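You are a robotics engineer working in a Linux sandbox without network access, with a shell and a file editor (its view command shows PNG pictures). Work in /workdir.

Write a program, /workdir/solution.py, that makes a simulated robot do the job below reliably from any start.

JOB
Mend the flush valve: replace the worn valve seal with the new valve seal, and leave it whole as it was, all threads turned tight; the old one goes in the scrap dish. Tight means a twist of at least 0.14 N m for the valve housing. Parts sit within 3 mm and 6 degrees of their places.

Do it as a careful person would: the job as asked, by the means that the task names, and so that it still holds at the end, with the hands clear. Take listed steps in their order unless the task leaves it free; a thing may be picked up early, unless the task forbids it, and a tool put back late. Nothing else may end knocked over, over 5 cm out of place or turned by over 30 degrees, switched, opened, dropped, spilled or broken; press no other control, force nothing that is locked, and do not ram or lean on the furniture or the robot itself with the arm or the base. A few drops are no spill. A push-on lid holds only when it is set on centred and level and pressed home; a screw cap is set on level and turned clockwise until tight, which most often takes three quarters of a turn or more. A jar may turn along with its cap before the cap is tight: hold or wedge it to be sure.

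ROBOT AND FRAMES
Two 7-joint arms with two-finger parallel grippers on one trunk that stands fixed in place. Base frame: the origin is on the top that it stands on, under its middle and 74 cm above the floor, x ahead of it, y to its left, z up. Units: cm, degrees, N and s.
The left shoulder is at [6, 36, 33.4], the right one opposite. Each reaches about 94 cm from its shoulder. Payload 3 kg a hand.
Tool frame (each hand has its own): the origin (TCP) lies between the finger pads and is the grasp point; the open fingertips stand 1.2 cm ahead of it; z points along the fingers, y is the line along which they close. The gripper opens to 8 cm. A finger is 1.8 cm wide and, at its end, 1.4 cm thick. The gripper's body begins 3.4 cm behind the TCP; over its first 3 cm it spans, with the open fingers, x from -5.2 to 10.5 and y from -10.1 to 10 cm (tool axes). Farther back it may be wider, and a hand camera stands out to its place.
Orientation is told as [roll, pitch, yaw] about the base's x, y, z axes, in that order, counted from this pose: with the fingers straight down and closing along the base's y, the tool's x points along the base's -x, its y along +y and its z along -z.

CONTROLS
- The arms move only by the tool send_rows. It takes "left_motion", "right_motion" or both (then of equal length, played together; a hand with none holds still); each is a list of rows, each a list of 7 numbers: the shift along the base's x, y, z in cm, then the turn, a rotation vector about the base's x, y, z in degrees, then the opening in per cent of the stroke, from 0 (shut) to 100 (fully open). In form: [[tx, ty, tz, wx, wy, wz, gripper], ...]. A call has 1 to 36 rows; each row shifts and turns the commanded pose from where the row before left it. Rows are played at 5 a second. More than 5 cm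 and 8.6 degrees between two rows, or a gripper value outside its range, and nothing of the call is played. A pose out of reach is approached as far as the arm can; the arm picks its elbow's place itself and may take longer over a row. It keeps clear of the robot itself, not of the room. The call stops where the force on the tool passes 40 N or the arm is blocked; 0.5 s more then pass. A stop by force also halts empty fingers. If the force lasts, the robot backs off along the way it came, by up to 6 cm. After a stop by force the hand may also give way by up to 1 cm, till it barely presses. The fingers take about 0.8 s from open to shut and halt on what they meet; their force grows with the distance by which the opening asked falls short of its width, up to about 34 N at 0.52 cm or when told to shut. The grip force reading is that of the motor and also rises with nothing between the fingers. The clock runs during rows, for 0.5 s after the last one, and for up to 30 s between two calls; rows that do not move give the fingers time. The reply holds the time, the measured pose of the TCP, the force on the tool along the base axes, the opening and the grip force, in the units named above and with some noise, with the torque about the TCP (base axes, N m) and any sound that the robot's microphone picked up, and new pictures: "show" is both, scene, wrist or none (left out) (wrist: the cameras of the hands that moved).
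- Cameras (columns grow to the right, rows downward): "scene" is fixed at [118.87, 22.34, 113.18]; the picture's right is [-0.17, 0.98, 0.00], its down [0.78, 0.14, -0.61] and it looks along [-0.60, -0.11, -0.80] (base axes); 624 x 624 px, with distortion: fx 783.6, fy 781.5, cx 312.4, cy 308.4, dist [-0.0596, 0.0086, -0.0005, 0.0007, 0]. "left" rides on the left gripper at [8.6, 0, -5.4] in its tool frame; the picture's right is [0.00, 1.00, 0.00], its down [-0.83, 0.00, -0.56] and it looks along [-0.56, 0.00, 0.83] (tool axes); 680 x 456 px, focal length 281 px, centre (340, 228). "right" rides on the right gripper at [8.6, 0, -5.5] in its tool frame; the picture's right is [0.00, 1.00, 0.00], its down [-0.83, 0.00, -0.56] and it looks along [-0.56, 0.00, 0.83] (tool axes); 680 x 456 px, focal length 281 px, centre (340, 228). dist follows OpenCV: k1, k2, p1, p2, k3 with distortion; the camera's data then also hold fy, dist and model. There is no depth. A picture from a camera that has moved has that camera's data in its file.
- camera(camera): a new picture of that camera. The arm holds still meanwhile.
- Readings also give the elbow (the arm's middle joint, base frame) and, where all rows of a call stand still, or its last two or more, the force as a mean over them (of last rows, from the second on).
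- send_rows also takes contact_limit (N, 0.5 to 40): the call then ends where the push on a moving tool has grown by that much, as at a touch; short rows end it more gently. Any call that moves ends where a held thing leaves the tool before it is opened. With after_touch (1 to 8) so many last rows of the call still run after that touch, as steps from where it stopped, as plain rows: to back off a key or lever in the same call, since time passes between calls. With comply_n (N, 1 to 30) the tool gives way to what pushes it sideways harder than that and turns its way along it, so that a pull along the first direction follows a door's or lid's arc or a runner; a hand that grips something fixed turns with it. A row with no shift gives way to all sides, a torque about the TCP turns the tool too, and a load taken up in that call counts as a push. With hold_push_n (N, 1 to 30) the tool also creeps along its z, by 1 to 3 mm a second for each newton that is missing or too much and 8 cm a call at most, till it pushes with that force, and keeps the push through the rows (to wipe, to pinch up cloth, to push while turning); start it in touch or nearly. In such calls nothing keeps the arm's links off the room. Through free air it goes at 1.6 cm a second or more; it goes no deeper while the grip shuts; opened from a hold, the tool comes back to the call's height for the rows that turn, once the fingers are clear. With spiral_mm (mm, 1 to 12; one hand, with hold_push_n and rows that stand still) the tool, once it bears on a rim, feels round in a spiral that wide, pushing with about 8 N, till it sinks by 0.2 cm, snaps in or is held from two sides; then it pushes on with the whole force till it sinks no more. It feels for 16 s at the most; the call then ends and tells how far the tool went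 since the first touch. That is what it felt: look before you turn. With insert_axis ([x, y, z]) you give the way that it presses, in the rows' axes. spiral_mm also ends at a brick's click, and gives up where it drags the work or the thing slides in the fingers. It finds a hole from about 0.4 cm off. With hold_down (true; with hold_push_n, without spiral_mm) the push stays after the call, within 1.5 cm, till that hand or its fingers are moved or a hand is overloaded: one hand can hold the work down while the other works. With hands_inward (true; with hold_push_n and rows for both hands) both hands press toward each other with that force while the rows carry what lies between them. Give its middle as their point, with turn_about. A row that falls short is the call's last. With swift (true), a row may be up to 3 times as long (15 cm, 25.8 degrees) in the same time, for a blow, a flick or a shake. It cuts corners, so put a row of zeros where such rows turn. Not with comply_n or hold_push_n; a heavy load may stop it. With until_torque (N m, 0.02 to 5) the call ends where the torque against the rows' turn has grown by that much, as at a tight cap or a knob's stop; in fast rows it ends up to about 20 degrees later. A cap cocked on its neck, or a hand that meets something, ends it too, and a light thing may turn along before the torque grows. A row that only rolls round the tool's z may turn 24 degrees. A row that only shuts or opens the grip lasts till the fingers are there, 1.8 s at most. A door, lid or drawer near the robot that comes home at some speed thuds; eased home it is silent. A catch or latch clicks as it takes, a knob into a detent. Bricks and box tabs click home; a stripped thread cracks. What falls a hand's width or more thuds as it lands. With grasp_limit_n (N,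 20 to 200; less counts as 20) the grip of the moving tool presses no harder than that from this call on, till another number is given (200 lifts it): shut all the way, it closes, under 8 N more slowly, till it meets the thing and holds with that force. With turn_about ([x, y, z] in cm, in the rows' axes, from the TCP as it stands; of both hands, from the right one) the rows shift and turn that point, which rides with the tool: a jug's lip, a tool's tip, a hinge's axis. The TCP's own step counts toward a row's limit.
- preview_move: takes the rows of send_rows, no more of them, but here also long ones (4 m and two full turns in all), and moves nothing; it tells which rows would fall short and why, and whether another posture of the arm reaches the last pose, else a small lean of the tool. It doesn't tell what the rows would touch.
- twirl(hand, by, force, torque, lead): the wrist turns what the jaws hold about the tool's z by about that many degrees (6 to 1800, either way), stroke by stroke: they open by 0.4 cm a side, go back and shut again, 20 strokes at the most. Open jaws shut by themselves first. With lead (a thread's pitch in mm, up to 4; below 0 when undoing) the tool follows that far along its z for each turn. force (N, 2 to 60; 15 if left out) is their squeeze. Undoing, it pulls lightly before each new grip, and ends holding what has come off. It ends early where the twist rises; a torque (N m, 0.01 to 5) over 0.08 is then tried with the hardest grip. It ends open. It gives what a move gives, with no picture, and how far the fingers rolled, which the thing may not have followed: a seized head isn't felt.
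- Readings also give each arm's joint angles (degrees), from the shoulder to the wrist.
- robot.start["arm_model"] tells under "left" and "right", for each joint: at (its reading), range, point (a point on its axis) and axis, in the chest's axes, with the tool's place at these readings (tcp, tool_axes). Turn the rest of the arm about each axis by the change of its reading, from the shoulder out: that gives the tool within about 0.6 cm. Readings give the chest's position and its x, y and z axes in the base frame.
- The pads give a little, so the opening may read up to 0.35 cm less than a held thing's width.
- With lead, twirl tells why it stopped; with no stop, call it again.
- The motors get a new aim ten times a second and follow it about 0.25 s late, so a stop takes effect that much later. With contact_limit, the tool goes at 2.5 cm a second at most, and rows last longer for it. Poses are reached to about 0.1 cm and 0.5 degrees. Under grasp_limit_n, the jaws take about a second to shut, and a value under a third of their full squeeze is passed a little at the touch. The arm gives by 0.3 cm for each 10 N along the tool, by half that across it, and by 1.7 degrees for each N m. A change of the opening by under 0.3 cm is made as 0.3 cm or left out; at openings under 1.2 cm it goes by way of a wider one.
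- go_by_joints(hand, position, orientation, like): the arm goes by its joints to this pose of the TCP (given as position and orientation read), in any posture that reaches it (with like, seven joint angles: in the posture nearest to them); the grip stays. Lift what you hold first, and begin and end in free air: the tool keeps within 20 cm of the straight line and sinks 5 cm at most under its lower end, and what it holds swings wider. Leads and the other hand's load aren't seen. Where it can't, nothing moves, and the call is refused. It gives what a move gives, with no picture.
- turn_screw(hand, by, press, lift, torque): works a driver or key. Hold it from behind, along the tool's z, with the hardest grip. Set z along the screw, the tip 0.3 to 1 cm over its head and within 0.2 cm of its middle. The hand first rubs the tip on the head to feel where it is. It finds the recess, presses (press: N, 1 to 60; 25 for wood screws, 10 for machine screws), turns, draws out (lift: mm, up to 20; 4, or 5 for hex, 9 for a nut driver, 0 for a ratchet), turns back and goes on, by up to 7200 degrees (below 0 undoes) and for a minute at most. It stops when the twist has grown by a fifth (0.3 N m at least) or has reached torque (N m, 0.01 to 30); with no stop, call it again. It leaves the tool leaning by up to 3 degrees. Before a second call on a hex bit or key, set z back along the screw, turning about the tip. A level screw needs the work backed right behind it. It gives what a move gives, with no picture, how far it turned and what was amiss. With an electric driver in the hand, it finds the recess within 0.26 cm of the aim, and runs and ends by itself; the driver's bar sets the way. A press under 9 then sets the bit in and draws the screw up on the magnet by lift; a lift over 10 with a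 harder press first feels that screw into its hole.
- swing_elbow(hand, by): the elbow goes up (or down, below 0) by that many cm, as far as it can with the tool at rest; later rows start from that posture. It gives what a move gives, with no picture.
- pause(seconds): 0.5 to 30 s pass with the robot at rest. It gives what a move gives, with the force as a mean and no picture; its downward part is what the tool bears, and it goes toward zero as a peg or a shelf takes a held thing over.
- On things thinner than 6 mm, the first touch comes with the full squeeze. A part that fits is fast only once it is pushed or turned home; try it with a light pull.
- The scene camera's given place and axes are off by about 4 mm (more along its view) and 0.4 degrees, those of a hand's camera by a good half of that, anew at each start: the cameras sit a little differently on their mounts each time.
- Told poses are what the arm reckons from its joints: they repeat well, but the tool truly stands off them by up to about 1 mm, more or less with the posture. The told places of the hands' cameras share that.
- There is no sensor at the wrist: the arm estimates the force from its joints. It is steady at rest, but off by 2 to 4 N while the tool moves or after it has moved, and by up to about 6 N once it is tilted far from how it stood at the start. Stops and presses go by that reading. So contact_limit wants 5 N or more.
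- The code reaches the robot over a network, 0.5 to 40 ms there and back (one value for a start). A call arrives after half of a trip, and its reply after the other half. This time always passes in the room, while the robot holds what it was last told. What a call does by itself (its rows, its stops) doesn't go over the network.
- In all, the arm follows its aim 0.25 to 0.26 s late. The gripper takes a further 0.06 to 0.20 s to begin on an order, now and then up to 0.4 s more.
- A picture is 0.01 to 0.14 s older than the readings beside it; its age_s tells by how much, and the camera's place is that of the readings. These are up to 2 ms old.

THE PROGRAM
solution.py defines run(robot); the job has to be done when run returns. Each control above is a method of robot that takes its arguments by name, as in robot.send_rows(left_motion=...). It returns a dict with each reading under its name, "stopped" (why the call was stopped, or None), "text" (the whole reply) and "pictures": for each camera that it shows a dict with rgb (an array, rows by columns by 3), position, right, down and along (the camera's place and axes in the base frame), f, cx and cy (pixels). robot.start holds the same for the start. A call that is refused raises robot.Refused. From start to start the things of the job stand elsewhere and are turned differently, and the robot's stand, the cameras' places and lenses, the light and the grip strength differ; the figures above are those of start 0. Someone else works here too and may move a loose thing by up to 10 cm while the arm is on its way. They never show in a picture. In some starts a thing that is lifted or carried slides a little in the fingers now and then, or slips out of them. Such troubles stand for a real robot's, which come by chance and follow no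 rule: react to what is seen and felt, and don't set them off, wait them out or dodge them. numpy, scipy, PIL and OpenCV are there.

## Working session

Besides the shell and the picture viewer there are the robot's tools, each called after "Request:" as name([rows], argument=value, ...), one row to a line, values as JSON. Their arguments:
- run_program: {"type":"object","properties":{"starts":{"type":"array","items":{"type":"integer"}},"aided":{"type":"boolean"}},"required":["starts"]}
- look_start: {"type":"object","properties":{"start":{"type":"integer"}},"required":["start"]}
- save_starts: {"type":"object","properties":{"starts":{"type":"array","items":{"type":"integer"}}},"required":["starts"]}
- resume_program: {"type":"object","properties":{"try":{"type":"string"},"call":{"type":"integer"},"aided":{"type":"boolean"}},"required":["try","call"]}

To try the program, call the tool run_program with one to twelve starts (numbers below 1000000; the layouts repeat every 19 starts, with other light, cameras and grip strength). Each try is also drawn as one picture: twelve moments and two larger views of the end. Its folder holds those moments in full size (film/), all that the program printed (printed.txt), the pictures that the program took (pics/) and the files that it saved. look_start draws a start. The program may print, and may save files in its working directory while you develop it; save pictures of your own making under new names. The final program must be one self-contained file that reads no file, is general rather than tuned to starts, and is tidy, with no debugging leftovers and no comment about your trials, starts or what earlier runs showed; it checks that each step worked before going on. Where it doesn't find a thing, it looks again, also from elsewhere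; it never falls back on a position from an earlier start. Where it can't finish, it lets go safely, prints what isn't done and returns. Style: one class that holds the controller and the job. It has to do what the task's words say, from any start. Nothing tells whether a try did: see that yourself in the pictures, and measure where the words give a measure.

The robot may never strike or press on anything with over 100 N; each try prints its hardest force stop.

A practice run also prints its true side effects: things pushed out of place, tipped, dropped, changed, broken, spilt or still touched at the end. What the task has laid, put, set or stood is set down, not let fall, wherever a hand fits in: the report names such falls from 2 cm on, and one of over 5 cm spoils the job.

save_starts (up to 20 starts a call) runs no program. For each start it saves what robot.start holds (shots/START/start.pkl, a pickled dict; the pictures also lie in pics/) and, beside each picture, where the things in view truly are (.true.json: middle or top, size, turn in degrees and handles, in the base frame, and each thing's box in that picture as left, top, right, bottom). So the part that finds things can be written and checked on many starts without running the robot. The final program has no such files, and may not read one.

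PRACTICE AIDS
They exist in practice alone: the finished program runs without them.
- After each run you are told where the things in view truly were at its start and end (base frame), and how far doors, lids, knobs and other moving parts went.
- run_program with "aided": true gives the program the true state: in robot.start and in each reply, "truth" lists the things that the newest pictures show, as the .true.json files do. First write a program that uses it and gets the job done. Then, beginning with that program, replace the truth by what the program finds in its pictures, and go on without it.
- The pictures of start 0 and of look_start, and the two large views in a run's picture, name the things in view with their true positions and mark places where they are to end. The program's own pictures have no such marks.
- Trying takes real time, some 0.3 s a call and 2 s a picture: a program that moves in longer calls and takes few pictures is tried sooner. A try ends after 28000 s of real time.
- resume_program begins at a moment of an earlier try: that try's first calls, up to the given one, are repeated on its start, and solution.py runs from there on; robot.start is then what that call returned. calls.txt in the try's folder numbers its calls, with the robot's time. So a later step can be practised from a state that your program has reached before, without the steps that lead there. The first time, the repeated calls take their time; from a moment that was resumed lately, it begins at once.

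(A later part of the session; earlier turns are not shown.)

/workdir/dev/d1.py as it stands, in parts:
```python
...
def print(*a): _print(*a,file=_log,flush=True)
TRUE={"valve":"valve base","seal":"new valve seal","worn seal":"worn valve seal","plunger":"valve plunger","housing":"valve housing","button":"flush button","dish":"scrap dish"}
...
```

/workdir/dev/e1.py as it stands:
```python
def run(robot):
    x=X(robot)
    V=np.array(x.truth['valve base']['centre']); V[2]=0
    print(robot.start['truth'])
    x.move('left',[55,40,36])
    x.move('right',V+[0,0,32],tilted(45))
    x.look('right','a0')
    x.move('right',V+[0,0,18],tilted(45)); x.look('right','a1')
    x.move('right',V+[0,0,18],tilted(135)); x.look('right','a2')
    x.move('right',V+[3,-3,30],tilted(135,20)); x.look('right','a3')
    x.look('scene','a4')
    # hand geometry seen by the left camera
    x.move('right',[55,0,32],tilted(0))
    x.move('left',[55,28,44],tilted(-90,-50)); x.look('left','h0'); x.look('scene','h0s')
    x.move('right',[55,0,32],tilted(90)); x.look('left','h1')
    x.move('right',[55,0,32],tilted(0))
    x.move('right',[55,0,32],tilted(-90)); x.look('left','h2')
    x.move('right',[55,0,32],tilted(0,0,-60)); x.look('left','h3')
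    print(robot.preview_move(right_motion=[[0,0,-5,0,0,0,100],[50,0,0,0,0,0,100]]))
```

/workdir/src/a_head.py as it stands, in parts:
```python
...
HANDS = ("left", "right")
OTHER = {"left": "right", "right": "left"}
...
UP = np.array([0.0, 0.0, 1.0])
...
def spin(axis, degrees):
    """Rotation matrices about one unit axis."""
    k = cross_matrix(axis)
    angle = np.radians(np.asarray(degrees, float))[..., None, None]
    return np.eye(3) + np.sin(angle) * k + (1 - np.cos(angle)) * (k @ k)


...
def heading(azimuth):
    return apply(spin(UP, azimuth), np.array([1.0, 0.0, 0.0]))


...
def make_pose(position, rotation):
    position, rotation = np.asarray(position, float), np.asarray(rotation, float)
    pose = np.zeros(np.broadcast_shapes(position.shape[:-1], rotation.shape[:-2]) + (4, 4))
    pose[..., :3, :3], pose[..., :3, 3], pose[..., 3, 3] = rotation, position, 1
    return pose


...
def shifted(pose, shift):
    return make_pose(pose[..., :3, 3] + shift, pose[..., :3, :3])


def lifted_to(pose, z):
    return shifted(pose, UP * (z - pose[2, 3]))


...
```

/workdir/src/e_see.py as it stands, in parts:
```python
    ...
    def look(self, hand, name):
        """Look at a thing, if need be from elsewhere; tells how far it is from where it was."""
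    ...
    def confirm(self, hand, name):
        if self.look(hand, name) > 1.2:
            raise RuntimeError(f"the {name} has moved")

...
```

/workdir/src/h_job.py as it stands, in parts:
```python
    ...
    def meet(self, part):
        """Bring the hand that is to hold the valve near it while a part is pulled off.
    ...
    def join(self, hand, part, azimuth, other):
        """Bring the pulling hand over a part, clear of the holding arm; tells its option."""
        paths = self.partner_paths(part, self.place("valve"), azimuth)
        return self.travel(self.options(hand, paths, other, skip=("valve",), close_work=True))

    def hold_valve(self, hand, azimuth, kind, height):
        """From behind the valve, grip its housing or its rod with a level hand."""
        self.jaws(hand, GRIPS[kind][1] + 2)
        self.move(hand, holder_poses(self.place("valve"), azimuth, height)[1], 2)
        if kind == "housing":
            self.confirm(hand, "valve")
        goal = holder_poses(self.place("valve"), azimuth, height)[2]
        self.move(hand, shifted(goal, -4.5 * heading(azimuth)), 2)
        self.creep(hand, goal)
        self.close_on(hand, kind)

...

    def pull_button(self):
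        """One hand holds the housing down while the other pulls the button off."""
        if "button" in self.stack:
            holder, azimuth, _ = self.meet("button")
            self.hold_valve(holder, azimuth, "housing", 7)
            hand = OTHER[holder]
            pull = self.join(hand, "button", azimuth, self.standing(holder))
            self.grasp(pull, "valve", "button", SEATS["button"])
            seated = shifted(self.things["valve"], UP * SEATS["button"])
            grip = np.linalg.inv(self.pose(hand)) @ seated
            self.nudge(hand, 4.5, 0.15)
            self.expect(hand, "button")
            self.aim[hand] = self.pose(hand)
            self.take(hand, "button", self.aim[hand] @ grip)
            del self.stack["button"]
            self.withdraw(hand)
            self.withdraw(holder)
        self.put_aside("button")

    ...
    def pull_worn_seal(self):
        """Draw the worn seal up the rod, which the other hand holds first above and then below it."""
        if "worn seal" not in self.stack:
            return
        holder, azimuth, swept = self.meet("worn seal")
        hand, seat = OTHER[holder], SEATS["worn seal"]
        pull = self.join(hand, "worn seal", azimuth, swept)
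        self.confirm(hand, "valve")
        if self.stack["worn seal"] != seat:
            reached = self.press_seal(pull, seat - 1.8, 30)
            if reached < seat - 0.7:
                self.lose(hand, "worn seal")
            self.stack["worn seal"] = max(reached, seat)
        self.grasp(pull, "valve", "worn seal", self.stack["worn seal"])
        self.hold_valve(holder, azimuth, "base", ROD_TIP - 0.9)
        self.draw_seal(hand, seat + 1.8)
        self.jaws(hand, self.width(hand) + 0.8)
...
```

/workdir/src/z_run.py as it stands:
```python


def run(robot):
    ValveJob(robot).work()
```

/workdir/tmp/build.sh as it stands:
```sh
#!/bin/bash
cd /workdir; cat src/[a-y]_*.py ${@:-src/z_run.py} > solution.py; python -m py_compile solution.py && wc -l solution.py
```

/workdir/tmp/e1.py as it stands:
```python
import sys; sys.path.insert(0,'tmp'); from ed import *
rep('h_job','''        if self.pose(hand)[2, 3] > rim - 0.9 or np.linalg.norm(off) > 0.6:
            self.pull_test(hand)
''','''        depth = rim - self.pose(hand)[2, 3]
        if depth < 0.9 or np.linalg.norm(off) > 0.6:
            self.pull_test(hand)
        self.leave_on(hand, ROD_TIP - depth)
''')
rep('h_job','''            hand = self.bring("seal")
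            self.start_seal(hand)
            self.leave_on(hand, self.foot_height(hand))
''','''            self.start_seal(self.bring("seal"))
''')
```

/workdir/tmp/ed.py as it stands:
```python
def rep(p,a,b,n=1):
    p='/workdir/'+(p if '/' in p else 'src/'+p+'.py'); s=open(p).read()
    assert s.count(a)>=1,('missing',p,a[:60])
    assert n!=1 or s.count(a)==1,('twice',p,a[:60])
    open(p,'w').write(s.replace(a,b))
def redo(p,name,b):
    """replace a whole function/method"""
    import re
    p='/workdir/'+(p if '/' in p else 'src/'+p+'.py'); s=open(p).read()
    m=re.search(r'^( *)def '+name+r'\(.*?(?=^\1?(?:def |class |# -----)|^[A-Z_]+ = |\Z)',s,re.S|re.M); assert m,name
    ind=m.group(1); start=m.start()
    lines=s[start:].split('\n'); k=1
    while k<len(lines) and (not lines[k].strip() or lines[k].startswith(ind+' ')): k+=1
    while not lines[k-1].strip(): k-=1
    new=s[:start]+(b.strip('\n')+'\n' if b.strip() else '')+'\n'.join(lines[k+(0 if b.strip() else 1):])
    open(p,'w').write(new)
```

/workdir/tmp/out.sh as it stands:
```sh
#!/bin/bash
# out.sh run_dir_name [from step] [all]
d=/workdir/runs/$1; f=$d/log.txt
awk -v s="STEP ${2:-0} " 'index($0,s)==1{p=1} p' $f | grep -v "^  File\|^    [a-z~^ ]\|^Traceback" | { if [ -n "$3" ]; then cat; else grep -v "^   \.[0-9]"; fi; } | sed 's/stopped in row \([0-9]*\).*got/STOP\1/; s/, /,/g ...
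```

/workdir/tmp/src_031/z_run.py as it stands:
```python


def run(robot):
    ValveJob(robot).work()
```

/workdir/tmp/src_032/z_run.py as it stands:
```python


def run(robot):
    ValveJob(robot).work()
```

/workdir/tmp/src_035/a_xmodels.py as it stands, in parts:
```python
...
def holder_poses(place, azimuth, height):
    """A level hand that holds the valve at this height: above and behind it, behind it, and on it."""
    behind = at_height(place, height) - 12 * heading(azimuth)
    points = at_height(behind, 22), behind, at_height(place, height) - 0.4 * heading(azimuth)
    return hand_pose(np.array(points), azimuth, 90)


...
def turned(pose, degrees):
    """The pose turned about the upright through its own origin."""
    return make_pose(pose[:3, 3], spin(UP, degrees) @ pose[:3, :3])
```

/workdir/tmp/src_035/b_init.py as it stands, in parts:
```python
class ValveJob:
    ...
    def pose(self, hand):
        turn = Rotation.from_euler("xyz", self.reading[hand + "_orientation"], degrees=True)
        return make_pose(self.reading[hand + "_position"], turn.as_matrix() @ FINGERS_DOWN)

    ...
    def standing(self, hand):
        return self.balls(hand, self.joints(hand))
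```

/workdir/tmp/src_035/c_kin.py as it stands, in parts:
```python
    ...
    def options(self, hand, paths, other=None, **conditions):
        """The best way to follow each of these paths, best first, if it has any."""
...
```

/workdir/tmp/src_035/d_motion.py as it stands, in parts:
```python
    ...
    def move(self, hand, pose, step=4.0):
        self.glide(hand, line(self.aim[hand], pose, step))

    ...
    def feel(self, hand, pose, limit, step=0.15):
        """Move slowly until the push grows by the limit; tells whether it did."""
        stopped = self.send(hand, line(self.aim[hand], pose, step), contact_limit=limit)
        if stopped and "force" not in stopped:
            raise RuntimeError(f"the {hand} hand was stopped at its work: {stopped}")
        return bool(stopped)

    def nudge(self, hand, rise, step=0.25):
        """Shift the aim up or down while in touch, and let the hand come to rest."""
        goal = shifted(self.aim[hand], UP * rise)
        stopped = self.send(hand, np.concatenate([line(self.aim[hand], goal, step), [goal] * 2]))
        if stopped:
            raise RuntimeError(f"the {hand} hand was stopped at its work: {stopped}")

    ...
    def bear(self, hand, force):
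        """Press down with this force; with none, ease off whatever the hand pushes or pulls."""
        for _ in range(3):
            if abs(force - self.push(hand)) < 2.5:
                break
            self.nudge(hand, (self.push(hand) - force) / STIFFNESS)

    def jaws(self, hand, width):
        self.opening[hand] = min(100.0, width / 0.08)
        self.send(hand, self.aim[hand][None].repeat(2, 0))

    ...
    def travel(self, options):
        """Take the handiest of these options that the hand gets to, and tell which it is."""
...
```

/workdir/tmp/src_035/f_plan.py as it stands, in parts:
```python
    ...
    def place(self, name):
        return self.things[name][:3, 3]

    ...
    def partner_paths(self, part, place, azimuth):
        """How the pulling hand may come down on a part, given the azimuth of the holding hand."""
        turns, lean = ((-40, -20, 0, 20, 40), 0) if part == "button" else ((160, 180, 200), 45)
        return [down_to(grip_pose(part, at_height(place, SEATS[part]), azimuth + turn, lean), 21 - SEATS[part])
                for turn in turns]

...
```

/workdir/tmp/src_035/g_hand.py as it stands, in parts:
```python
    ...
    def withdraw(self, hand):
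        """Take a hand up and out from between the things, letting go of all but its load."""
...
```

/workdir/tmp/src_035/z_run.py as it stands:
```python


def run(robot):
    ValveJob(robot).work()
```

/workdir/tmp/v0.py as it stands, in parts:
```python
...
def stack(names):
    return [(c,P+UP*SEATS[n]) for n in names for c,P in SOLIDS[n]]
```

View /workdir/tmp/o.png

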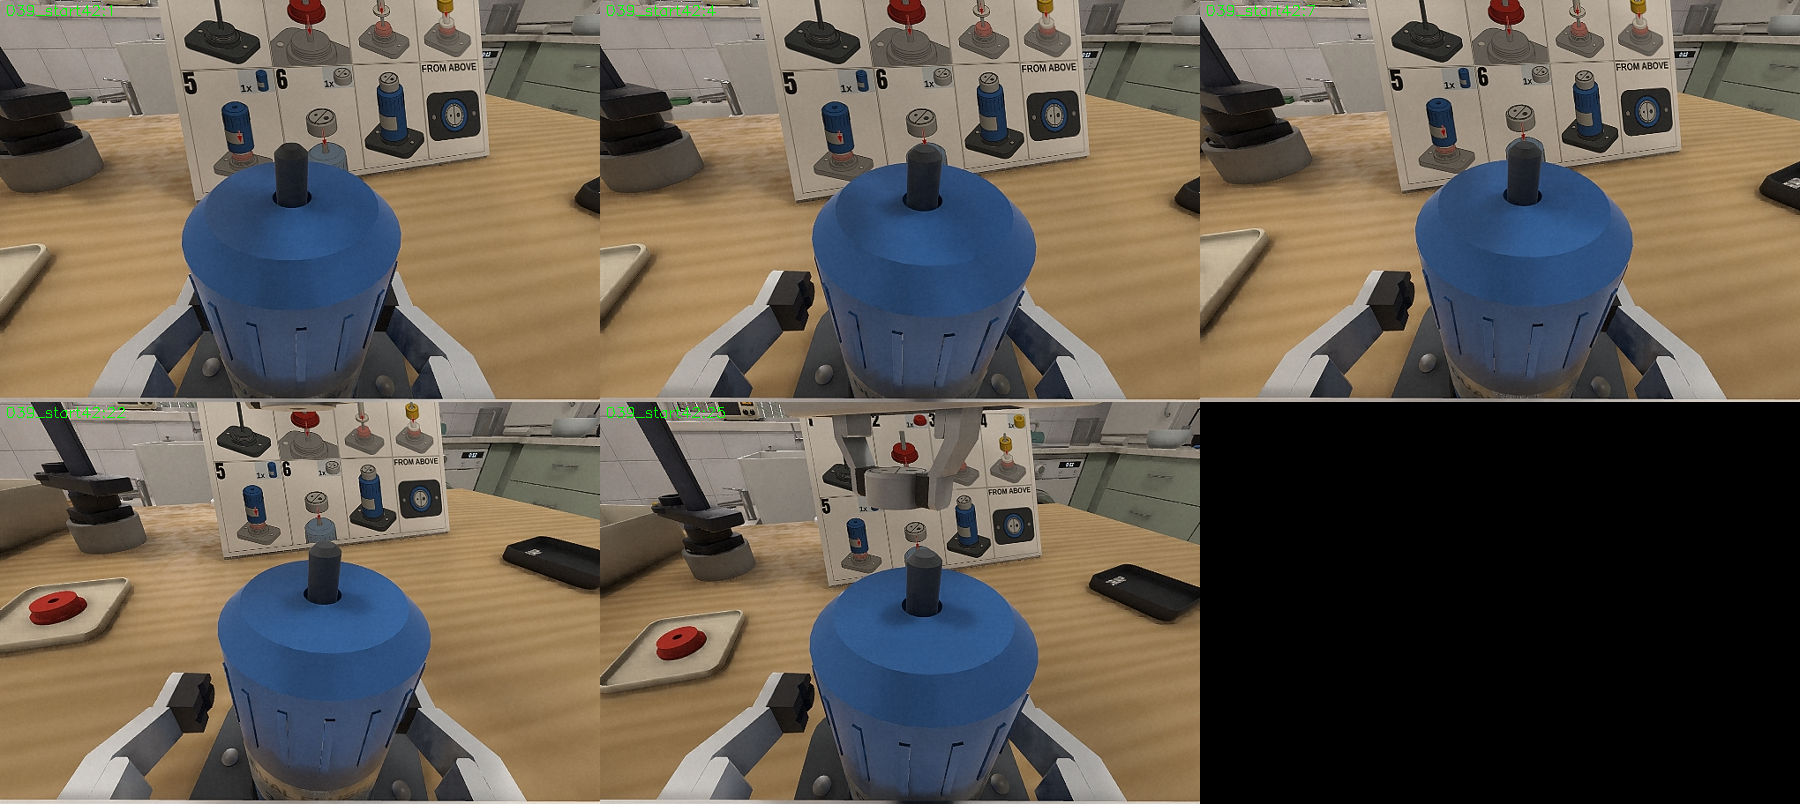

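```bash
cd /workdir && sed -n 40,52p runs/039_start42/calls.txt | cut -c1-200; cat runs/039_start42/printed.txt | head; 
cat > dev/x1.py <<'EOF'
def main(j):
    r=j.robot; j.opening['right']=0; j.opening['left']=0
    j.things['valve']=make_pose((40.23,-4.96,0),spin(UP,25)); j.loads={'left':None,'right':None}
    j.aim={h:j.pose(h) for h in HANDS}
    def tr(t):
        r.camera(camera='right'); print('    TRUE',t,j.tr('valve'))
    tr(0)
    j.jaws('right',8); tr('open8')
    j.jaws('right',0); tr('close')
    j.jaws('right',8); tr('open8')
    base=j.aim['right']
    for name,sh in (('fwd',1.5*heading(120)),('back0',0*UP),('down',-0.6*UP),('back0',0*UP),('left',1.5*heading(210)),('right',-1.5*heading(210)),('back0',0*UP)):
        j.move('right',shifted(base,sh),0.5); tr(name)
    for a in (15,-15,0):
        j.move('right',turned(base,a),0.5); tr(('turn',a))
    j.move('right',shifted(base,-4*heading(120)),1.5); tr('back')
EOF
tmp/build.sh dev/d1.py dev/x1.py
```

```text
40 77.9 s camera
41 79.0 s send_rows
42 79.0 s camera
43 79.1 s camera
44 80.2 s send_rows
45 80.2 s camera
46 80.2 s camera
47 81.3 s send_rows
48 81.4 s camera
49 81.4 s camera
50 82.5 s send_rows
51 82.5 s camera
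52 82.6 s camera
1793 solution.py
```

Request:
resume_program(try="038_start42", call=35, aided=true)

```text
start 42: the program ran to its end; ended at 96 s after 29 calls; force stops 0; side effects: fv button is still touched; picture: runs/040_start42/film.png
truly, at the start (base frame, cm): valve base middle [40.2, -4.9, 6.9], turned 25.0 degrees; new valve seal middle [16.6, -14.4, 1.1], turned 43.0 degrees; valve housing middle [40.2, -4.9, 7.3], turned 25.0 degrees; flush button middle [40.2, -4.9, 13.4], turned 25.0 degrees; scrap dish top [65.1, 27.0, 0.4], turned -123.0 degrees; valve leaflet middle [29.0, 26.2, 13.3], turned 47.0 degrees; scrap dish middle [65.1, 27.0, 1.1], turned 57.0 degrees
truly, at the end (base frame, cm): valve base middle [40.5, -4.7, 6.9], turned 23.0 degrees; new valve seal middle [16.6, -14.4, 1.1], turned 43.0 degrees; valve housing middle [40.5, -4.7, 7.3], turned 23.0 degrees; flush button middle [40.2, -4.9, 18.1], turned 25.0 degrees; scrap dish top [65.1, 27.0, 0.4], turned -123.0 degrees; spares tray middle [16.6, -14.4, 0.6], turned 43.0 degrees; valve leaflet middle [29.0, 26.2, 13.3], turned 47.0 degrees; scrap dish middle [65.1, 27.0, 1.1], turned 57.0 degrees
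```

```bash
cd /workdir && cut -c1-200 runs/040_start42/log.txt
```

```text
resume (np.float64(76.92999999999999), '/workdir/runs/038_start54/state_0.pkl')
    TRUE 0 (array([40.2, -4.9,  0. ]), 25.0, 0)
   .2 78s r 2  p[40.04, -4.67, 7.07] o[-41.3, 90.0, -101.3] f[0.0, -2.3, 2.6] tz-0.23 w7.96 
    TRUE open8 (array([41.3, -4.4,  0. ]), 28.0, 0)
   .4 80s r 2  p[40.05, -4.67, 7.07] o[-44.8, 90.0, -104.8] f[0.1, -2.6, 2.6] tz-0.25 w5.58 
    TRUE close (array([40.3, -5. ,  0. ]), 28.0, 0)
   .6 81s r 2  p[40.04, -4.67, 7.07] o[-43.5, 90.0, -103.6] f[-0.4, -2.6, 2.7] tz-0.23 w7.99 
    TRUE open8 (array([41.3, -4.4,  0. ]), 28.0, 0)
   .8 82s r 4  p[39.32, -3.41, 7.07] o[-49.9, 90.0, -109.9] f[-0.4, -1.7, 2.7] tz-0.16 w7.99 
    TRUE fwd (array([40.6, -3.3,  0. ]), 31.0, 0)
   .10 84s r 4  p[40.02, -4.61, 7.05] o[-54.9, 90.0, -114.9] f[0.0, 0.1, 2.8] tz-0.18 w7.99 
    TRUE back0 (array([41.2, -4.2,  0. ]), 25.0, 0)
   .12 85s r 3  p[40.03, -4.59, 6.99] o[77.8, 89.1, 17.5] f[-0.9, -1.5, 17.9] tz-0.11 w7.96 
    TRUE down (array([41.2, -4.2,  0. ]), 25.0, 0)
   .14 86s r 2  p[40.06, -4.64, 6.99] o[-19.6, 90.0, -79.2] f[1.8, 0.9, 15.1] tz-0.1 w7.99 
    TRUE back0 (array([41.2, -4.3,  0. ]), 25.0, 0)
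   .16 87s r 5  p[38.73, -5.62, 6.68] o[-74.4, 89.0, -134.7] f[1.4, -1.7, 3.2] tz-0.03 w7.99 
    TRUE left (array([39.8, -5.1,  0. ]), 24.0, 0)
   .18 90s r 8  p[41.3, -3.9, 7.09] o[-54.9, 89.4, -115.0] f[-1.0, -1.9, 1.5] tz-0.3 w7.99 
    TRUE right (array([40.5, -4.7,  0. ]), 23.0, 0)
   .20 91s r 4  p[40.06, -4.66, 7.09] o[110.9, 90.0, 50.8] f[0.9, -0.9, 1.8] tz-0.07 w7.99 
    TRUE back0 (array([40.5, -4.7,  0. ]), 23.0, 0)
   .22 92s r 3  p[39.99, -4.75, 7.05] o[54.0, 90.0, 9.0] f[0.0, -2.5, 3.1] tz-0.25 w7.99 
    TRUE ('turn', 15) (array([40.5, -4.7,  0. ]), 23.0, 0)
   .24 94s r 5  p[40.05, -4.65, 7.06] o[106.1, 89.7, 31.1] f[1.8, -2.2, 1.0] tz0.08 w7.99 
    TRUE ('turn', -15) (array([40.5, -4.7,  0. ]), 23.0, 0)
   .26 95s r 3  p[40.01, -4.64, 7.12] o[-52.9, 89.7, -112.9] f[1.4, -3.4, 1.5] tz-0.21 w7.99 
    TRUE ('turn', 0) (array([40.5, -4.7,  0. ]), 23.0, 0)
   .28 96s r 4  p[42.08, -8.13, 7.06] o[-53.4, 89.7, -113.4] f[0.5, -1.8, 2.5] tz-0.07 w7.99 
    TRUE back (array([40.5, -4.7,  0. ]), 23.0, 0)
```

```bash
cd /workdir && cat > dev/x1.py <<'EOF'
def main(j):
    r=j.robot; j.opening['right']=0; j.opening['left']=0
    j.things['valve']=make_pose((40.23,-4.96,0),spin(UP,25)); j.loads={'left':None,'right':None}
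    j.aim={h:j.pose(h) for h in HANDS}; j.idle_force['right']=1.6
    def tr(t):
        r.camera(camera='right'); print('    TRUE',t,j.tr('valve'))
    tr(0)
    j.nudge('right',-0.6); tr('pressed')
    j.jaws('right',8); tr('open8')
    base=j.aim['right']
    j.move('right',shifted(base,-4*heading(120)),1.5); tr('back')
EOF
tmp/build.sh dev/d1.py dev/x1.py
```

```text
1788 solution.py
```

Request:
resume_program(try="038_start42", call=35, aided=true)

```text
start 42: the program ran to its end; ended at 81 s after 7 calls; force stops 0; side effects: fv housing is still touched; fv button is still touched; picture: runs/041_start42/film.png
truly, at the start (base frame, cm): valve base middle [40.2, -4.9, 6.9], turned 25.0 degrees; new valve seal middle [16.6, -14.4, 1.1], turned 43.0 degrees; valve housing middle [40.2, -4.9, 7.3], turned 25.0 degrees; flush button middle [40.2, -4.9, 13.4], turned 25.0 degrees; scrap dish top [65.1, 27.0, 0.4], turned -123.0 degrees; valve leaflet middle [29.0, 26.2, 13.3], turned 47.0 degrees; scrap dish middle [65.1, 27.0, 1.1], turned 57.0 degrees
truly, at the end (base frame, cm): valve base middle [43.1, -7.2, 6.9], turned 20.0 degrees; new valve seal middle [16.6, -14.4, 1.1], turned 43.0 degrees; valve housing middle [43.1, -7.2, 7.3], turned 20.0 degrees; flush button middle [40.2, -4.9, 18.1], turned 25.0 degrees; scrap dish top [65.1, 27.0, 0.4], turned -123.0 degrees; spares tray middle [16.6, -14.4, 0.6], turned 43.0 degrees; valve leaflet middle [29.0, 26.2, 13.3], turned 47.0 degrees; scrap dish middle [65.1, 27.0, 1.1], turned 57.0 degrees
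```

```bash
cd /workdir && cut -c1-200 runs/041_start42/log.txt
```

```text
resume (np.float64(76.92999999999999), '/workdir/runs/038_start54/state_0.pkl')
    TRUE 0 (array([40.2, -4.9,  0. ]), 25.0, 0)
   .2 78s r 5  p[40.05, -4.66, 7.06] o[-50.9, 89.9, -110.9] f[-2.8, -6.5, 23.9] tz-0.3 w5.58 
    TRUE pressed (array([40.2, -4.9,  0. ]), 25.0, 0)
   .4 80s r 2  p[40.03, -4.67, 7.07] o[-41.2, 90.0, -101.3] f[0.0, -2.0, 2.7] tz-0.23 w7.96 
    TRUE open8 (array([41.3, -4.4,  0. ]), 28.0, 0)
   .6 81s r 4  p[42.0, -7.83, 6.96] o[81.5, 89.0, 21.7] f[0.2, 1.7, 16.6] tz-0.09 w7.99 
    TRUE back (array([43.1, -7.2,  0. ]), 20.0, 0)
```

```bash
cd /workdir && cat > dev/x1.py <<'EOF'
def main(j):
    r=j.robot; j.opening['right']=0; j.opening['left']=0
    j.things['valve']=make_pose((40.23,-4.96,0),spin(UP,25)); j.loads={'left':None,'right':None}
    j.aim={h:j.pose(h) for h in HANDS}; j.idle_force['right']=1.6
    def tr(t):
        r.camera(camera='right'); print('    TRUE',t,j.tr('valve'))
    j.jaws('right',8); tr('open8')
    j.move('right',shifted(j.aim['right'],-4*heading(120)),1.5); tr('back')
    j.feel('right',shifted(j.aim['right'],-2*UP),28,0.2); tr('down')
    j.bear('right',0)
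    j.move('right',shifted(j.aim['right'],-2*heading(120)),1.5); tr('back')
    j.move('right',shifted(j.aim['right'],-2*heading(120)),1.5); tr('back')
EOF
tmp/build.sh dev/d1.py dev/x1.py
```

```text
1789 solution.py
```

Request:
resume_program(try="038_start42", call=35, aided=true)

```text
start 42: the program ran to its end; ended at 85 s after 11 calls; force stops 0; side effects: fv button is still touched; picture: runs/042_start42/film.png
truly, at the start (base frame, cm): valve base middle [40.2, -4.9, 6.9], turned 25.0 degrees; new valve seal middle [16.6, -14.4, 1.1], turned 43.0 degrees; valve housing middle [40.2, -4.9, 7.3], turned 25.0 degrees; flush button middle [40.2, -4.9, 13.4], turned 25.0 degrees; scrap dish top [65.1, 27.0, 0.4], turned -123.0 degrees; valve leaflet middle [29.0, 26.2, 13.3], turned 47.0 degrees; scrap dish middle [65.1, 27.0, 1.1], turned 57.0 degrees
truly, at the end (base frame, cm): valve base middle [43.1, -7.7, 6.9], turned 22.0 degrees; new valve seal middle [16.6, -14.4, 1.1], turned 43.0 degrees; valve housing middle [43.1, -7.7, 7.3], turned 22.0 degrees; flush button middle [40.2, -4.9, 18.1], turned 25.0 degrees; scrap dish top [65.1, 27.0, 0.4], turned -123.0 degrees; spares tray middle [16.6, -14.4, 0.6], turned 43.0 degrees; valve leaflet middle [29.0, 26.2, 13.3], turned 47.0 degrees; scrap dish middle [65.1, 27.0, 1.1], turned 57.0 degrees
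```

```bash
cd /workdir && cut -c1-200 runs/042_start42/log.txt
```

```text
resume (np.float64(76.92999999999999), '/workdir/runs/038_start54/state_0.pkl')
   .1 78s r 2  p[40.04, -4.67, 7.07] o[-37.2, 90.0, -97.2] f[0.0, -2.3, 2.8] tz-0.22 w7.96 
    TRUE open8 (array([41.3, -4.5,  0. ]), 29.0, 0)
   .3 79s r 4  p[42.07, -8.13, 7.08] o[-54.2, 90.0, -114.3] f[0.9, -2.5, 2.1] tz-0.26 w7.96 
    TRUE back (array([43.2, -7.7,  0. ]), 22.0, 0)
   .5 82s r 10 {'contact_limit': 28} p[42.04, -8.09, 5.18] o[-2.6, 89.6, -62.7] f[0.0, -2.8, 5.2] tz-0.09 w7.96 
    TRUE down (array([43.1, -7.7,  0. ]), 22.0, 0)
   .7 83s r 3  p[42.04, -8.09, 5.24] o[2.4, 89.7, -57.7] f[0.1, -2.1, 2.7] tz-0.12 w7.96 
   .8 84s r 3  p[43.04, -9.85, 5.25] o[4.4, 89.7, -55.7] f[0.2, -0.7, 2.5] tz-0.16 w7.96 
    TRUE back (array([43.1, -7.7,  0. ]), 22.0, 0)
   .10 85s r 3  p[44.0, -11.62, 5.28] o[1.8, 89.7, -58.3] f[2.1, -1.6, 2.5] tz-0.1 w7.96 
    TRUE back (array([43.1, -7.7,  0. ]), 22.0, 0)
```

```bash
cd /workdir && python - <<'EOF'
import sys; sys.path.insert(0,'tmp')
from ed import *
rep('h_job','''        self.move(hand, holder_poses(self.place("valve"), azimuth, height)[1], 2)
        if kind == "housing":
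            self.confirm(hand, "valve")
        goal = holder_poses(self.place("valve"), azimuth, height)[2]
        self.move(hand, shifted(goal''','''        _, behind, goal = holder_poses(self.place("valve"), azimuth, height)
        self.move(hand, behind, 2)
        self.move(hand, shifted(goal''')
rep('h_job','''    def pull_button(self):''','''    def leave_housing(self, hand, azimuth):
        """Open the holding hand; should the valve go along with a pad, strip that off downwards."""
        self.jaws(hand, 8)
        for _ in range(4):
            if self.look(OTHER[hand], "valve") < 0.6:
                return self.withdraw(hand)
            self.feel(hand, lifted_to(self.aim[hand], 5.4), 28, 0.2)
            self.bear(hand, 0)
            self.move(hand, shifted(self.aim[hand], -1.5 * heading(azimuth)))
        raise RuntimeError(f"the valve clings to the {hand} hand")

    def pull_button(self):''')
rep('h_job','''            holder, azimuth, _ = self.meet("button")
            self.hold_valve(holder, azimuth, "housing", 7)
            hand = OTHER[holder]
            pull = self.join(hand, "button", azimuth, self.standing(holder))
''','''            holder, azimuth, swept = self.meet("button")
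            hand = OTHER[holder]
            self.move(holder, holder_poses(self.place("valve"), azimuth, 7)[1], 2)
            pull = self.join(hand, "button", azimuth, swept)
            self.hold_valve(holder, azimuth, "housing", 7)
''')
rep('h_job','''            del self.stack["button"]
            self.withdraw(hand)
            self.withdraw(holder)
''','''            del self.stack["button"]
            self.withdraw(hand)
            self.leave_housing(holder, azimuth)
''')
rep('h_job','''        """Bring the pulling hand over a part, clear of the holding arm; tells its option."""
        paths = self.partner_paths(part, self.place("valve"), azimuth)
        return self.travel(self.options(hand, paths, other, skip=("valve",), close_work=True))
''','''        """Bring the pulling hand over a part, clear of the holding arm, and look; tells its option."""
        paths = self.partner_paths(part, self.place("valve"), azimuth)
        option = self.travel(self.options(hand, paths, other, skip=("valve",), close_work=True))
        self.confirm(hand, "valve")
        return option
''')
rep('h_job','''        pull = self.join(hand, "worn seal", azimuth, swept)
        self.confirm(hand, "valve")
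''','''        pull = self.join(hand, "worn seal", azimuth, swept)
''')
EOF
W=330 tmp/out.sh 038_start51 6 all | head -40
```

```text
STEP 6 put the new seal on call 214 t 367.7
 POSTURE left [ -2.9 25.6 12. 116.9 37.3 67.2 38.8] -> [ 60. 19. 20. 127. 21. 41. 63.]
 .215 371s l 10 p[55.07,17.74,45.98] o[0.1,45.2,53.7] f[-1.9,-3.5,2.0] tz-0.11 w5.95 
 .216 373s l 0 {'like': [27,12,16,112,29,71,61]} p[40.82,-7.55,28.26] o[2.9,32.9,32.2] f[-0.2,-3.5,2.3] tz-0.18 w5.95 
 .217 374s l 0 {'like': [60,19,20,127,21,41,63]} p[11.68,-17.57,13.79] o[-0.1,19.9,-0.1] f[-0.1,-1.4,2.0] tz0.16 w5.95 
 .218 375s l 2 p[11.69,-17.55,13.79] o[-0.2,20.0,0.0] f[0.1,-2.3,1.6] tz0.1 w5.95 
 -> [ 59.4 18.8 20.6 126.7 20.3 41.1 63.2] True
 spot#219 seal 2 [ 11.37 -17.53 0.4 ] 0.0 err [-0.03 -0.03 0. ] yaw 13.0 tilt 0
 .220 376s l 2 p[11.71,-17.53,13.79] o[0.1,20.1,0.0] f[-0.7,-2.3,1.2] tz-0.08 w6.23 
 .221 377s l 6 p[11.65,-17.44,10.74] o[0.1,20.1,0.0] f[0.4,-2.0,2.2] tz-0.03 w6.23 left hand out of reach,approached as far as the arm can: row 2 (row 2: the arm would meet the robot's body; short by 0.6 cm and 0.0 degrees)
 spot#222 seal 2 [ 11.31 -17.53 0.4 ] 0.0 err [-0.09 -0.03 0. ] yaw 13.0 tilt 0
 .223 378s l 8 p[11.66,-17.43,10.76] o[0.1,20.1,0.0] f[0.4,-1.9,2.2] tz-0.03 w6.23 left hand out of reach,approached as far as the arm can: row 1 (row 1: the arm would meet the robot's body; short by 1.0 cm and 0.0 degrees)
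 .224 379s l 20 {'contact_limit': 8} p[11.67,-17.42,10.65] o[0.1,20.1,0.0] f[-1.8,-1.2,2.7] tz0.08 w6.23 left hand out of reach,approached as far as the arm can: row 1 (row 1: the arm would meet the robot's body; short by 0.4 cm and 0.0 degrees)
 .225 386s l 36 {'contact_limit': 7} p[11.68,-17.42,10.66] o[0.1,20.1,0.0] f[-1.9,-1.3,2.7] tz0.09 w6.23 
 .226 389s l 9 {'contact_limit': 7} p[11.68,-17.42,10.66] o[0.1,20.1,0.0] f[-1.8,-1.3,2.7] tz0.09 w6.23 
 .227 390s l 2 p[11.68,-17.42,10.66] o[0.1,20.1,0.0] f[-1.9,-1.3,2.7] tz0.08 w0.0 
Setback: the left hand has missed the seal
 .228 392s l 2 p[11.68,-17.42,10.66] o[0.1,20.1,0.0] f[-1.8,-1.3,2.6] tz0.08 w1.61 
 .229 393s l 7 p[11.61,-17.43,19.01] o[0.1,20.1,0.0] f[-1.1,-3.1,0.7] tz-0.1 w1.61 
 .230 396s l 5 p[11.45,-17.51,13.78] o[0.1,20.1,0.0] f[0.6,-1.7,0.6] tz0.28 w1.61 
 spot#231 seal 2 [ 11.38 -17.52 0.4 ] 0.0 err [-0.02 -0.02 0. ] yaw 13.0 tilt 0
 .232 397s l 2 p[11.44,-17.51,13.79] o[0.1,20.1,0.0] f[0.7,-1.6,0.6] tz0.27 w6.16 
 .233 398s l 6 p[11.49,-17.6,11.07] o[0.1,20.1,0.0] f[0.9,-2.5,2.7] tz0.17 w6.16 left hand out of reach,approached as far as the arm can: row 2 (row 2: the arm would meet the robot's body; short by 0.9 cm and 0.0 degrees)
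 spot#234 seal 2 [ 11.33 -17.55 0.4 ] 0.0 err [-0.07 -0.05 0. ] yaw 13.0 tilt 0
 .235 399s l 9 p[11.47,-17.6,10.95] o[0.1,20.1,0.0] f[0.0,-3.0,1.8] tz0.13 w6.16 left hand out of reach,approached as far as the arm can: row 1 (row 1: the arm would meet the robot's body; short by 0.8 cm and 0.0 degrees)
 .236 400s l 21 {'contact_limit': 8} p[11.47,-17.6,10.96] o[0.1,20.1,0.0] f[0.0,-3.1,1.7] tz0.14 w6.16 left hand out of reach,approached as far as the arm can: row 1 (row 1: the arm would meet the robot's body; short by 0.4 cm and 0.0 degrees)
 .237 407s l 36 {'contact_limit': 7} p[11.47,-17.6,10.96] o[0.1,20.1,0.0] f[0.0,-3.0,1.8] tz0.14 w6.16 
 .238 410s l 10 {'contact_limit': 7} p[11.46,-17.6,10.96] o[0.1,20.1,0.0] f[0.0,-3.0,1.8] tz0.14 w6.16 
 .239 411s l 2 p[11.47,-17.6,10.96] o[0.1,20.1,0.0] f[0.0,-3.0,1.8] tz0.14 w0.0 
Setback: the left hand has missed the seal
 .240 412s l 2 p[11.47,-17.6,10.96] o[0.1,20.1,0.0] f[-0.1,-3.0,1.7] tz0.14 w1.61 
 .241 414s l 7 p[11.41,-17.58,18.96] o[0.1,20.1,0.0] f[-0.9,-1.8,-0.4] tz0.05 w1.61 
 .242 417s l 5 p[11.46,-17.49,13.77] o[0.1,20.1,0.0] f[-0.4,-3.3,1.8] tz-0.21 w1.61 
 spot#243 seal 2 [ 11.35 -17.51 0.4 ] 0.0 err [-0.05 -0.01 0. ] yaw 13.0 tilt 0
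 .244 418s l 2 p[11.46,-17.49,13.77] o[0.1,20.1,0.0] f[-0.4,-3.3,1.8] tz-0.21 w6.23 
 .245 419s l 6 p[11.49,-17.56,10.87] o[0.1,20.1,0.0] f[-0.6,-3.2,0.6] tz-0.2 w6.23 left hand out of reach,approached as far as the arm can: row 2 (row 2: the arm would meet the robot's body; short by 0.7 cm and 0.0 degrees)
 spot#246 seal 2 [ 11.32 -17.54 0.4 ] 0.0 err [-0.08 -0.04 0. ] yaw 13.0 tilt 0
 .247 420s l 9 p[11.48,-17.55,10.88] o[0.1,20.1,0.0] f[-0.6,-3.3,0.6] tz-0.2 w6.23 left hand out of reach,approached as far as the arm can: row 1 (row 1: the arm would meet the robot's body; short by 0.9 cm and 0.0 degrees)
 .248 420s l 20 {'contact_limit': 8} p[11.49,-17.55,10.88] o[0.1,20.1,0.0] f[-0.6,-3.3,0.7] tz-0.19 w6.23 left hand out of reach,approached as far as the arm can: row 1 (row 1: the arm would meet the robot's body; short by 0.4 cm and 0.0 degrees)
 .249 428s l 36 {'contact_limit': 7} p[11.47,-17.53,10.81] o[0.1,20.1,0.0] f[-1.0,-2.7,2.2] tz-0.18 w6.23 
```

```bash
cd /workdir && grep -h "would meet\|out of reach" runs/0[23]*/log.txt | cut -c1-330 | awk '{print}' | head -40; grep -l "would meet\|out of reach" runs/0*/log.txt
```

```text
   .478 869s r 28  p[9.91, 18.65, 33.97] o[-0.2, 60.1, -25.9] f[0.2, 4.0, -4.1] tz0.31 w5.61 right hand out of reach, approached as far as the arm can: row 24 (row 24: the arm would meet the other arm; short by 0.9 cm and 0.0 degrees)
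   .243 432s l 31  p[14.42, -10.76, 25.4] o[0.1, 34.7, -60.1] f[-0.9, -0.4, 0.5] tz-0.18 w3.49 left hand out of reach, approached as far as the arm can: row 4 (row 4: the arm would meet the other arm; short by 0.6 cm and 0.0 degrees)
   .244 433s l 7  p[14.42, -10.78, 25.37] o[0.2, 34.7, -60.1] f[-1.1, -0.4, 0.6] tz-0.18 w3.49 left hand out of reach, approached as far as the arm can: row 1 (row 1: the arm would meet the other arm; short by 3.5 cm and 0.0 degrees)
   .221 377s l 6  p[11.65, -17.44, 10.74] o[0.1, 20.1, 0.0] f[0.4, -2.0, 2.2] tz-0.03 w6.23 left hand out of reach, approached as far as the arm can: row 2 (row 2: the arm would meet the robot's body; short by 0.6 cm and 0.0 degrees)
   .223 378s l 8  p[11.66, -17.43, 10.76] o[0.1, 20.1, 0.0] f[0.4, -1.9, 2.2] tz-0.03 w6.23 left hand out of reach, approached as far as the arm can: row 1 (row 1: the arm would meet the robot's body; short by 1.0 cm and 0.0 degrees)
   .224 379s l 20 {'contact_limit': 8} p[11.67, -17.42, 10.65] o[0.1, 20.1, 0.0] f[-1.8, -1.2, 2.7] tz0.08 w6.23 left hand out of reach, approached as far as the arm can: row 1 (row 1: the arm would meet the robot's body; short by 0.4 cm and 0.0 degrees)
   .233 398s l 6  p[11.49, -17.6, 11.07] o[0.1, 20.1, 0.0] f[0.9, -2.5, 2.7] tz0.17 w6.16 left hand out of reach, approached as far as the arm can: row 2 (row 2: the arm would meet the robot's body; short by 0.9 cm and 0.0 degrees)
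   .235 399s l 9  p[11.47, -17.6, 10.95] o[0.1, 20.1, 0.0] f[0.0, -3.0, 1.8] tz0.13 w6.16 left hand out of reach, approached as far as the arm can: row 1 (row 1: the arm would meet the robot's body; short by 0.8 cm and 0.0 degrees)
   .236 400s l 21 {'contact_limit': 8} p[11.47, -17.6, 10.96] o[0.1, 20.1, 0.0] f[0.0, -3.1, 1.7] tz0.14 w6.16 left hand out of reach, approached as far as the arm can: row 1 (row 1: the arm would meet the robot's body; short by 0.4 cm and 0.0 degrees)
   .245 419s l 6  p[11.49, -17.56, 10.87] o[0.1, 20.1, 0.0] f[-0.6, -3.2, 0.6] tz-0.2 w6.23 left hand out of reach, approached as far as the arm can: row 2 (row 2: the arm would meet the robot's body; short by 0.7 cm and 0.0 degrees)
   .247 420s l 9  p[11.48, -17.55, 10.88] o[0.1, 20.1, 0.0] f[-0.6, -3.3, 0.6] tz-0.2 w6.23 left hand out of reach, approached as far as the arm can: row 1 (row 1: the arm would meet the robot's body; short by 0.9 cm and 0.0 degrees)
   .248 420s l 20 {'contact_limit': 8} p[11.49, -17.55, 10.88] o[0.1, 20.1, 0.0] f[-0.6, -3.3, 0.7] tz-0.19 w6.23 left hand out of reach, approached as far as the arm can: row 1 (row 1: the arm would meet the robot's body; short by 0.4 cm and 0.0 degrees)
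   .257 440s l 6  p[11.44, -17.49, 10.92] o[0.2, 19.9, 0.3] f[-1.2, -2.5, 1.3] tz0.26 w6.23 left hand out of reach, approached as far as the arm can: row 2 (row 2: the arm would meet the robot's body; short by 0.8 cm and 0.0 degrees)
   .259 441s l 9  p[11.44, -17.49, 10.94] o[0.2, 19.9, 0.3] f[-1.3, -2.5, 1.3] tz0.27 w6.23 left hand out of reach, approached as far as the arm can: row 1 (row 1: the arm would meet the robot's body; short by 0.9 cm and 0.0 degrees)
   .260 441s l 21 {'contact_limit': 8} p[11.44, -17.49, 10.94] o[0.2, 19.9, 0.3] f[-1.2, -2.5, 1.3] tz0.26 w6.23 left hand out of reach, approached as far as the arm can: row 1 (row 1: the arm would meet the robot's body; short by 0.4 cm and 0.0 degrees)
   .269 461s l 6  p[11.42, -17.57, 10.97] o[-0.1, 19.8, -0.3] f[-0.4, -2.2, 2.3] tz-0.2 w6.23 left hand out of reach, approached as far as the arm can: row 2 (row 2: the arm would meet the robot's body; short by 0.8 cm and 0.0 degrees)
   .271 462s l 9  p[11.42, -17.56, 10.99] o[-0.1, 19.7, -0.3] f[-0.4, -2.2, 2.4] tz-0.2 w6.23 left hand out of reach, approached as far as the arm can: row 1 (row 1: the arm would meet the robot's body; short by 0.9 cm and 0.0 degrees)
   .272 463s l 21 {'contact_limit': 8} p[11.39, -17.55, 10.89] o[-0.1, 19.7, -0.3] f[-2.1, -2.2, 2.0] tz-0.14 w6.23 left hand out of reach, approached as far as the arm can: row 1 (row 1: the arm would meet the robot's body; short by 0.4 cm and 0.0 degrees)
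   .281 482s l 6  p[11.47, -17.57, 11.02] o[0.3, 19.9, 0.0] f[-1.1, -3.3, 2.6] tz-0.14 w6.19 left hand out of reach, approached as far as the arm can: row 2 (row 2: the arm would meet the robot's body; short by 0.8 cm and 0.0 degrees)
   .283 483s l 9  p[11.47, -17.56, 10.99] o[0.3, 19.8, 0.0] f[-1.1, -3.5, 2.0] tz-0.15 w6.19 left hand out of reach, approached as far as the arm can: row 1 (row 1: the arm would meet the robot's body; short by 0.9 cm and 0.0 degrees)
   .284 484s l 21 {'contact_limit': 8} p[11.47, -17.57, 10.99] o[0.3, 19.8, 0.0] f[-1.1, -3.6, 2.1] tz-0.15 w6.19 left hand out of reach, approached as far as the arm can: row 1 (row 1: the arm would meet the robot's body; short by 0.4 cm and 0.0 degrees)
   .293 503s l 6  p[11.41, -17.59, 10.99] o[-0.2, 20.2, 0.2] f[-0.6, -2.8, 1.9] tz0.0 w6.16 left hand out of reach, approached as far as the arm can: row 2 (row 2: the arm would meet the robot's body; short by 0.8 cm and 0.0 degrees)
   .295 504s l 9  p[11.41, -17.58, 11.0] o[-0.2, 20.2, 0.2] f[-0.5, -2.8, 1.9] tz-0.01 w6.16 left hand out of reach, approached as far as the arm can: row 1 (row 1: the arm would meet the robot's body; short by 0.9 cm and 0.0 degrees)
   .296 505s l 21 {'contact_limit': 8} p[11.4, -17.58, 11.0] o[-0.2, 20.2, 0.2] f[-0.6, -2.8, 1.9] tz-0.01 w6.16 left hand out of reach, approached as far as the arm can: row 1 (row 1: the arm would meet the robot's body; short by 0.4 cm and 0.0 degrees)
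runs/033_start21/log.txt
runs/038_start37/log.txt
runs/038_start51/log.txt
```

```bash
cd /workdir && grep -rl "preview" --include=*.py --include=*.txt . | head; cat tmp/sim.py; cat tmp/sims.sh
```

```text
./dev/e1.py
./runs/002_start0/calls.txt
./runs/002_start0/solution.py
# offline planning simulator: kinematics only
exec(open('tmp/p5.py').read().split("if __name__")[0])
import traceback
class Refused(Exception): pass
class Fake:
    Refused=Refused
    def __init__(s,j): s.j=j; s.start=j.robot.start
    def go_by_joints(s,hand,position,orientation,like):
        s.j.setq(hand,np.array(like)); s.j.nj+=1; return dict(stopped=None,text='')
class Sim(ValveJob):
    nj=0; rows=0; worst=9
    def setq(s,h,q): s.reading[h+'_joint angles']=q
    def pose(s,h): return s.tool_at(h,s.joints(h))
    def width(s,h): return 0.5
    def send(s,h,poses,**o):
        tr,miss=s.follow(h,s.joints(h)[None],np.asarray(poses)[None]); s.setq(h,tr[0,-1]); s.aim[h]=poses[-1]; s.rows+=len(poses)
        if miss.max()>1: print('   miss',h,round(miss.max(),1))
        lim=s.arms[h]['limits']
        if (tr<lim[:,0]).any() or (tr>lim[:,1]).any(): print('   LIMIT',h,np.round(tr[0,-1]))
    def feel(s,h,pose,limit,step=.15): s.send(h,line(s.aim[h],pose,1)); return True
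    def look(s,h,n): return 0
    def snap(s,h): return None
    def learn_load(s,v): pass
    def check_load(s,v): pass
    def bear(s,h,f): pass
    def expect(s,h,k): pass
    def valve_follows(s,h,r): return 'button' in (s.loads[h] or {}).get('name','')
    def stroke(s,h,d,p,r):
        s.send(h,line(s.aim[h],turned(s.aim[h],d),turn_step=r)); s.screwed-=d
        if s.screwed>THREAD+5: s.things['valve']=turned(s.things['valve'],-15); return -15
        return 0
    def sink(s,h,z,l,step=0):
        z=max(z,SEATS[s.loads[h]['name']]); return super().sink(h,z,l)
    def change_posture(s,o):
        q=s.joints(o['hand']).copy(); r=super().change_posture(o); print('   posture',(s.loads[o['hand']] or {}).get('name',''),o['hand'],np.round(q).astype(int),np.round(o['trace'][0]).astype(int),'FAILED' if (q==s.joints(o['hand'])).all() else ''); return r
    def set_down(s,h,foot): print('   down',s.loads[h]['name'],h,foot[:2].round(),'lean',round(stance(s.aim[h])[1])); super().set_down(h,foot)
def sim(i,shift=None):
    j=make(i); j.__class__=Sim; j.robot=Fake(j)
    if shift is not None: j.things['valve']=shifted(j.things['valve'],shift)
    j.home=j.things['valve']
    for h in HANDS: j.aim[h]=j.pose(h); j.resting[h]=j.standing(h)
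    t=time.time(); print('START',i,j.place('valve')[:2].round(1),round(j.elbow_room(j.place('valve')),1))
    for title,step in j.steps()[1:]:
        if not j.carry_out(step): print('FAILED',title); break
    print('  done',round(time.time()-t),'s rows',j.rows,'joint moves',j.nj,flush=True); return j
if __name__=='__main__':
    for i in map(int,sys.argv[1:] or range(19)): sim(i)
#!/bin/bash
cd /workdir; export OMP_NUM_THREADS=1 OPENBLAS_NUM_THREADS=1
(python3 tmp/sim.py ${1:-0 1 2 3 4 5 6 7 8} > tmp/s1.txt 2>&1 &  python3 tmp/sim.py ${2:-9 10 11 12 13 14 15 16 17 18} > tmp/s2.txt 2>&1; wait); cat tmp/s1.txt tmp/s2.txt | grep -v "posture  .*\] $" | uniq | cut -c1-160 | awk '/^   down/{printf "%s;", $0; next} {print}' | sed 's/  */ /g; s/ lean 0//g; s/down //g'
```

View /workdir/runs/038_start51/film/11_.png

```text
The path /workdir/runs/038_start51/film/11_.png does not exist. Please provide a valid path.
```

```bash
cd /workdir && ls runs/038_start51/film runs/038_start51/*.pkl | grep -v "/v[0-9]" | head -40
```

```text
runs/038_start51/full_0.pkl
runs/038_start51/full_1.pkl
runs/038_start51/full_2.pkl
runs/038_start51/full_3.pkl
runs/038_start51/full_4.pkl
runs/038_start51/full_5.pkl
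runs/038_start51/full_6.pkl
runs/038_start51/full_r227.pkl
runs/038_start51/full_r239.pkl
runs/038_start51/full_r251.pkl
runs/038_start51/full_r263.pkl
runs/038_start51/full_r275.pkl
runs/038_start51/full_r287.pkl
runs/038_start51/full_r299.pkl
runs/038_start51/state_0.pkl
runs/038_start51/state_1.pkl
runs/038_start51/state_2.pkl
runs/038_start51/state_3.pkl
runs/038_start51/state_4.pkl
runs/038_start51/state_5.pkl
runs/038_start51/state_6.pkl

runs/038_start51/film:
00_0s.png
01_29s.png
02_60s.png
03_87s.png
04_114s.png
05_145s.png
06_182s.png
07_226s.png
08_287s.png
09_362s.png
10_454s.png
11_520s.png
```

View /workdir/runs/038_start51/film/10_454s.png

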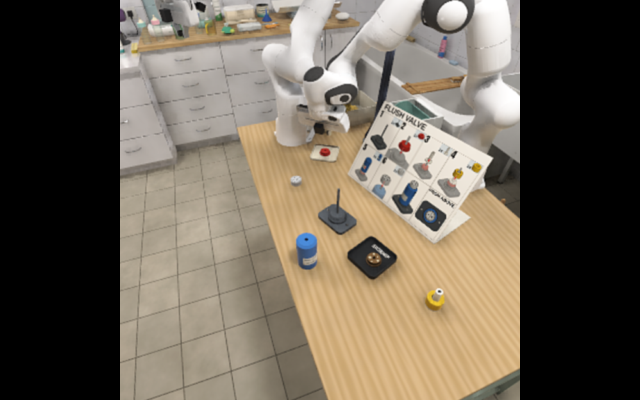

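```bash
cd /workdir && grep -n -i "preview" dev/e1.py runs/002_start0/printed.txt | head; grep -n -A3 -i "fall short\|falls short\|reach" runs/002_start0/printed.txt | head -30 | cut -c1-400; cat tmp/p5.py | head -40
```

```text
dev/e1.py:19:    print(robot.preview_move(right_motion=[[0,0,-5,0,0,0,100],[50,0,0,0,0,0,100]]))
24:{'stopped': None, 'text': 'right hand would fall short: row 2 (row 2: the arm is stretched; short by 41.8 cm and 0.0 degrees; no clear posture reaches the last pose from here)', 'right hand would fall short': 'row 2 (row 2: the arm is stretched; short by 41.8 cm and 0.0 degrees; no clear posture reaches the last pose from here)', 'truth': [{'name': 'valve base', 'centre': [41.4, 8.8, 6.9], 'siz
import types
exec(open('tmp/v0.py').read())
exec(''.join(open(f).read() for f in sorted(glob.glob('src/[b-y]_*.py'))))
def make(i):
    s=pickle.load(open(f'shots/{i}/start.pkl','rb'))
    j=ValveJob(types.SimpleNamespace(start=s))
    M={h:calib(i,h) for h in HANDS}
    V=[load(f'surv/{i}/{h}{k}.pkl',M) for h in HANDS for k in range(3)]
    for n in("valve","seal","dish"): assert j.spot(V,n,(35,0),55)
    j.things['tray']=j.home=j.things['seal']; j.chart(V)
    j.reading.update(pickle.load(open(f'surv/{i}/scene.pkl','rb'))['state'])
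    j.resting={h:j.standing(h) for h in HANDS}
    return j
if __name__=='__main__':
  for i in map(int,sys.argv[1:] or range(19)):
    j=make(i); t=time.time(); V=j.place('valve')
    o=f'{i} V {V[:2]} room {j.elbow_room(V):.1f}'
    for p in('button','worn seal'):
        r=j.pairing(p,V); o+=f' | {p[:4]} '+(f"H {r[0]['hand']} {AZIMUTHS[r[0]['number']]:.0f} {r[0]['margin']:.1f} {r[1]['margin']:.1f}" if r else '-')
    s=j.seal_option(); o+=' | seal '+(f"{s['hand']} lean {stance(s['path'][0])[1]:.0f} m {s['margin']:.1f}" if s else 'NONE')
    c=j.carry_option('seal',shifted(j.things['valve'],UP*3.4)); o+=' direct '+str(c and c['hand'])
    print(o,'t',round(time.time()-t,1))
```

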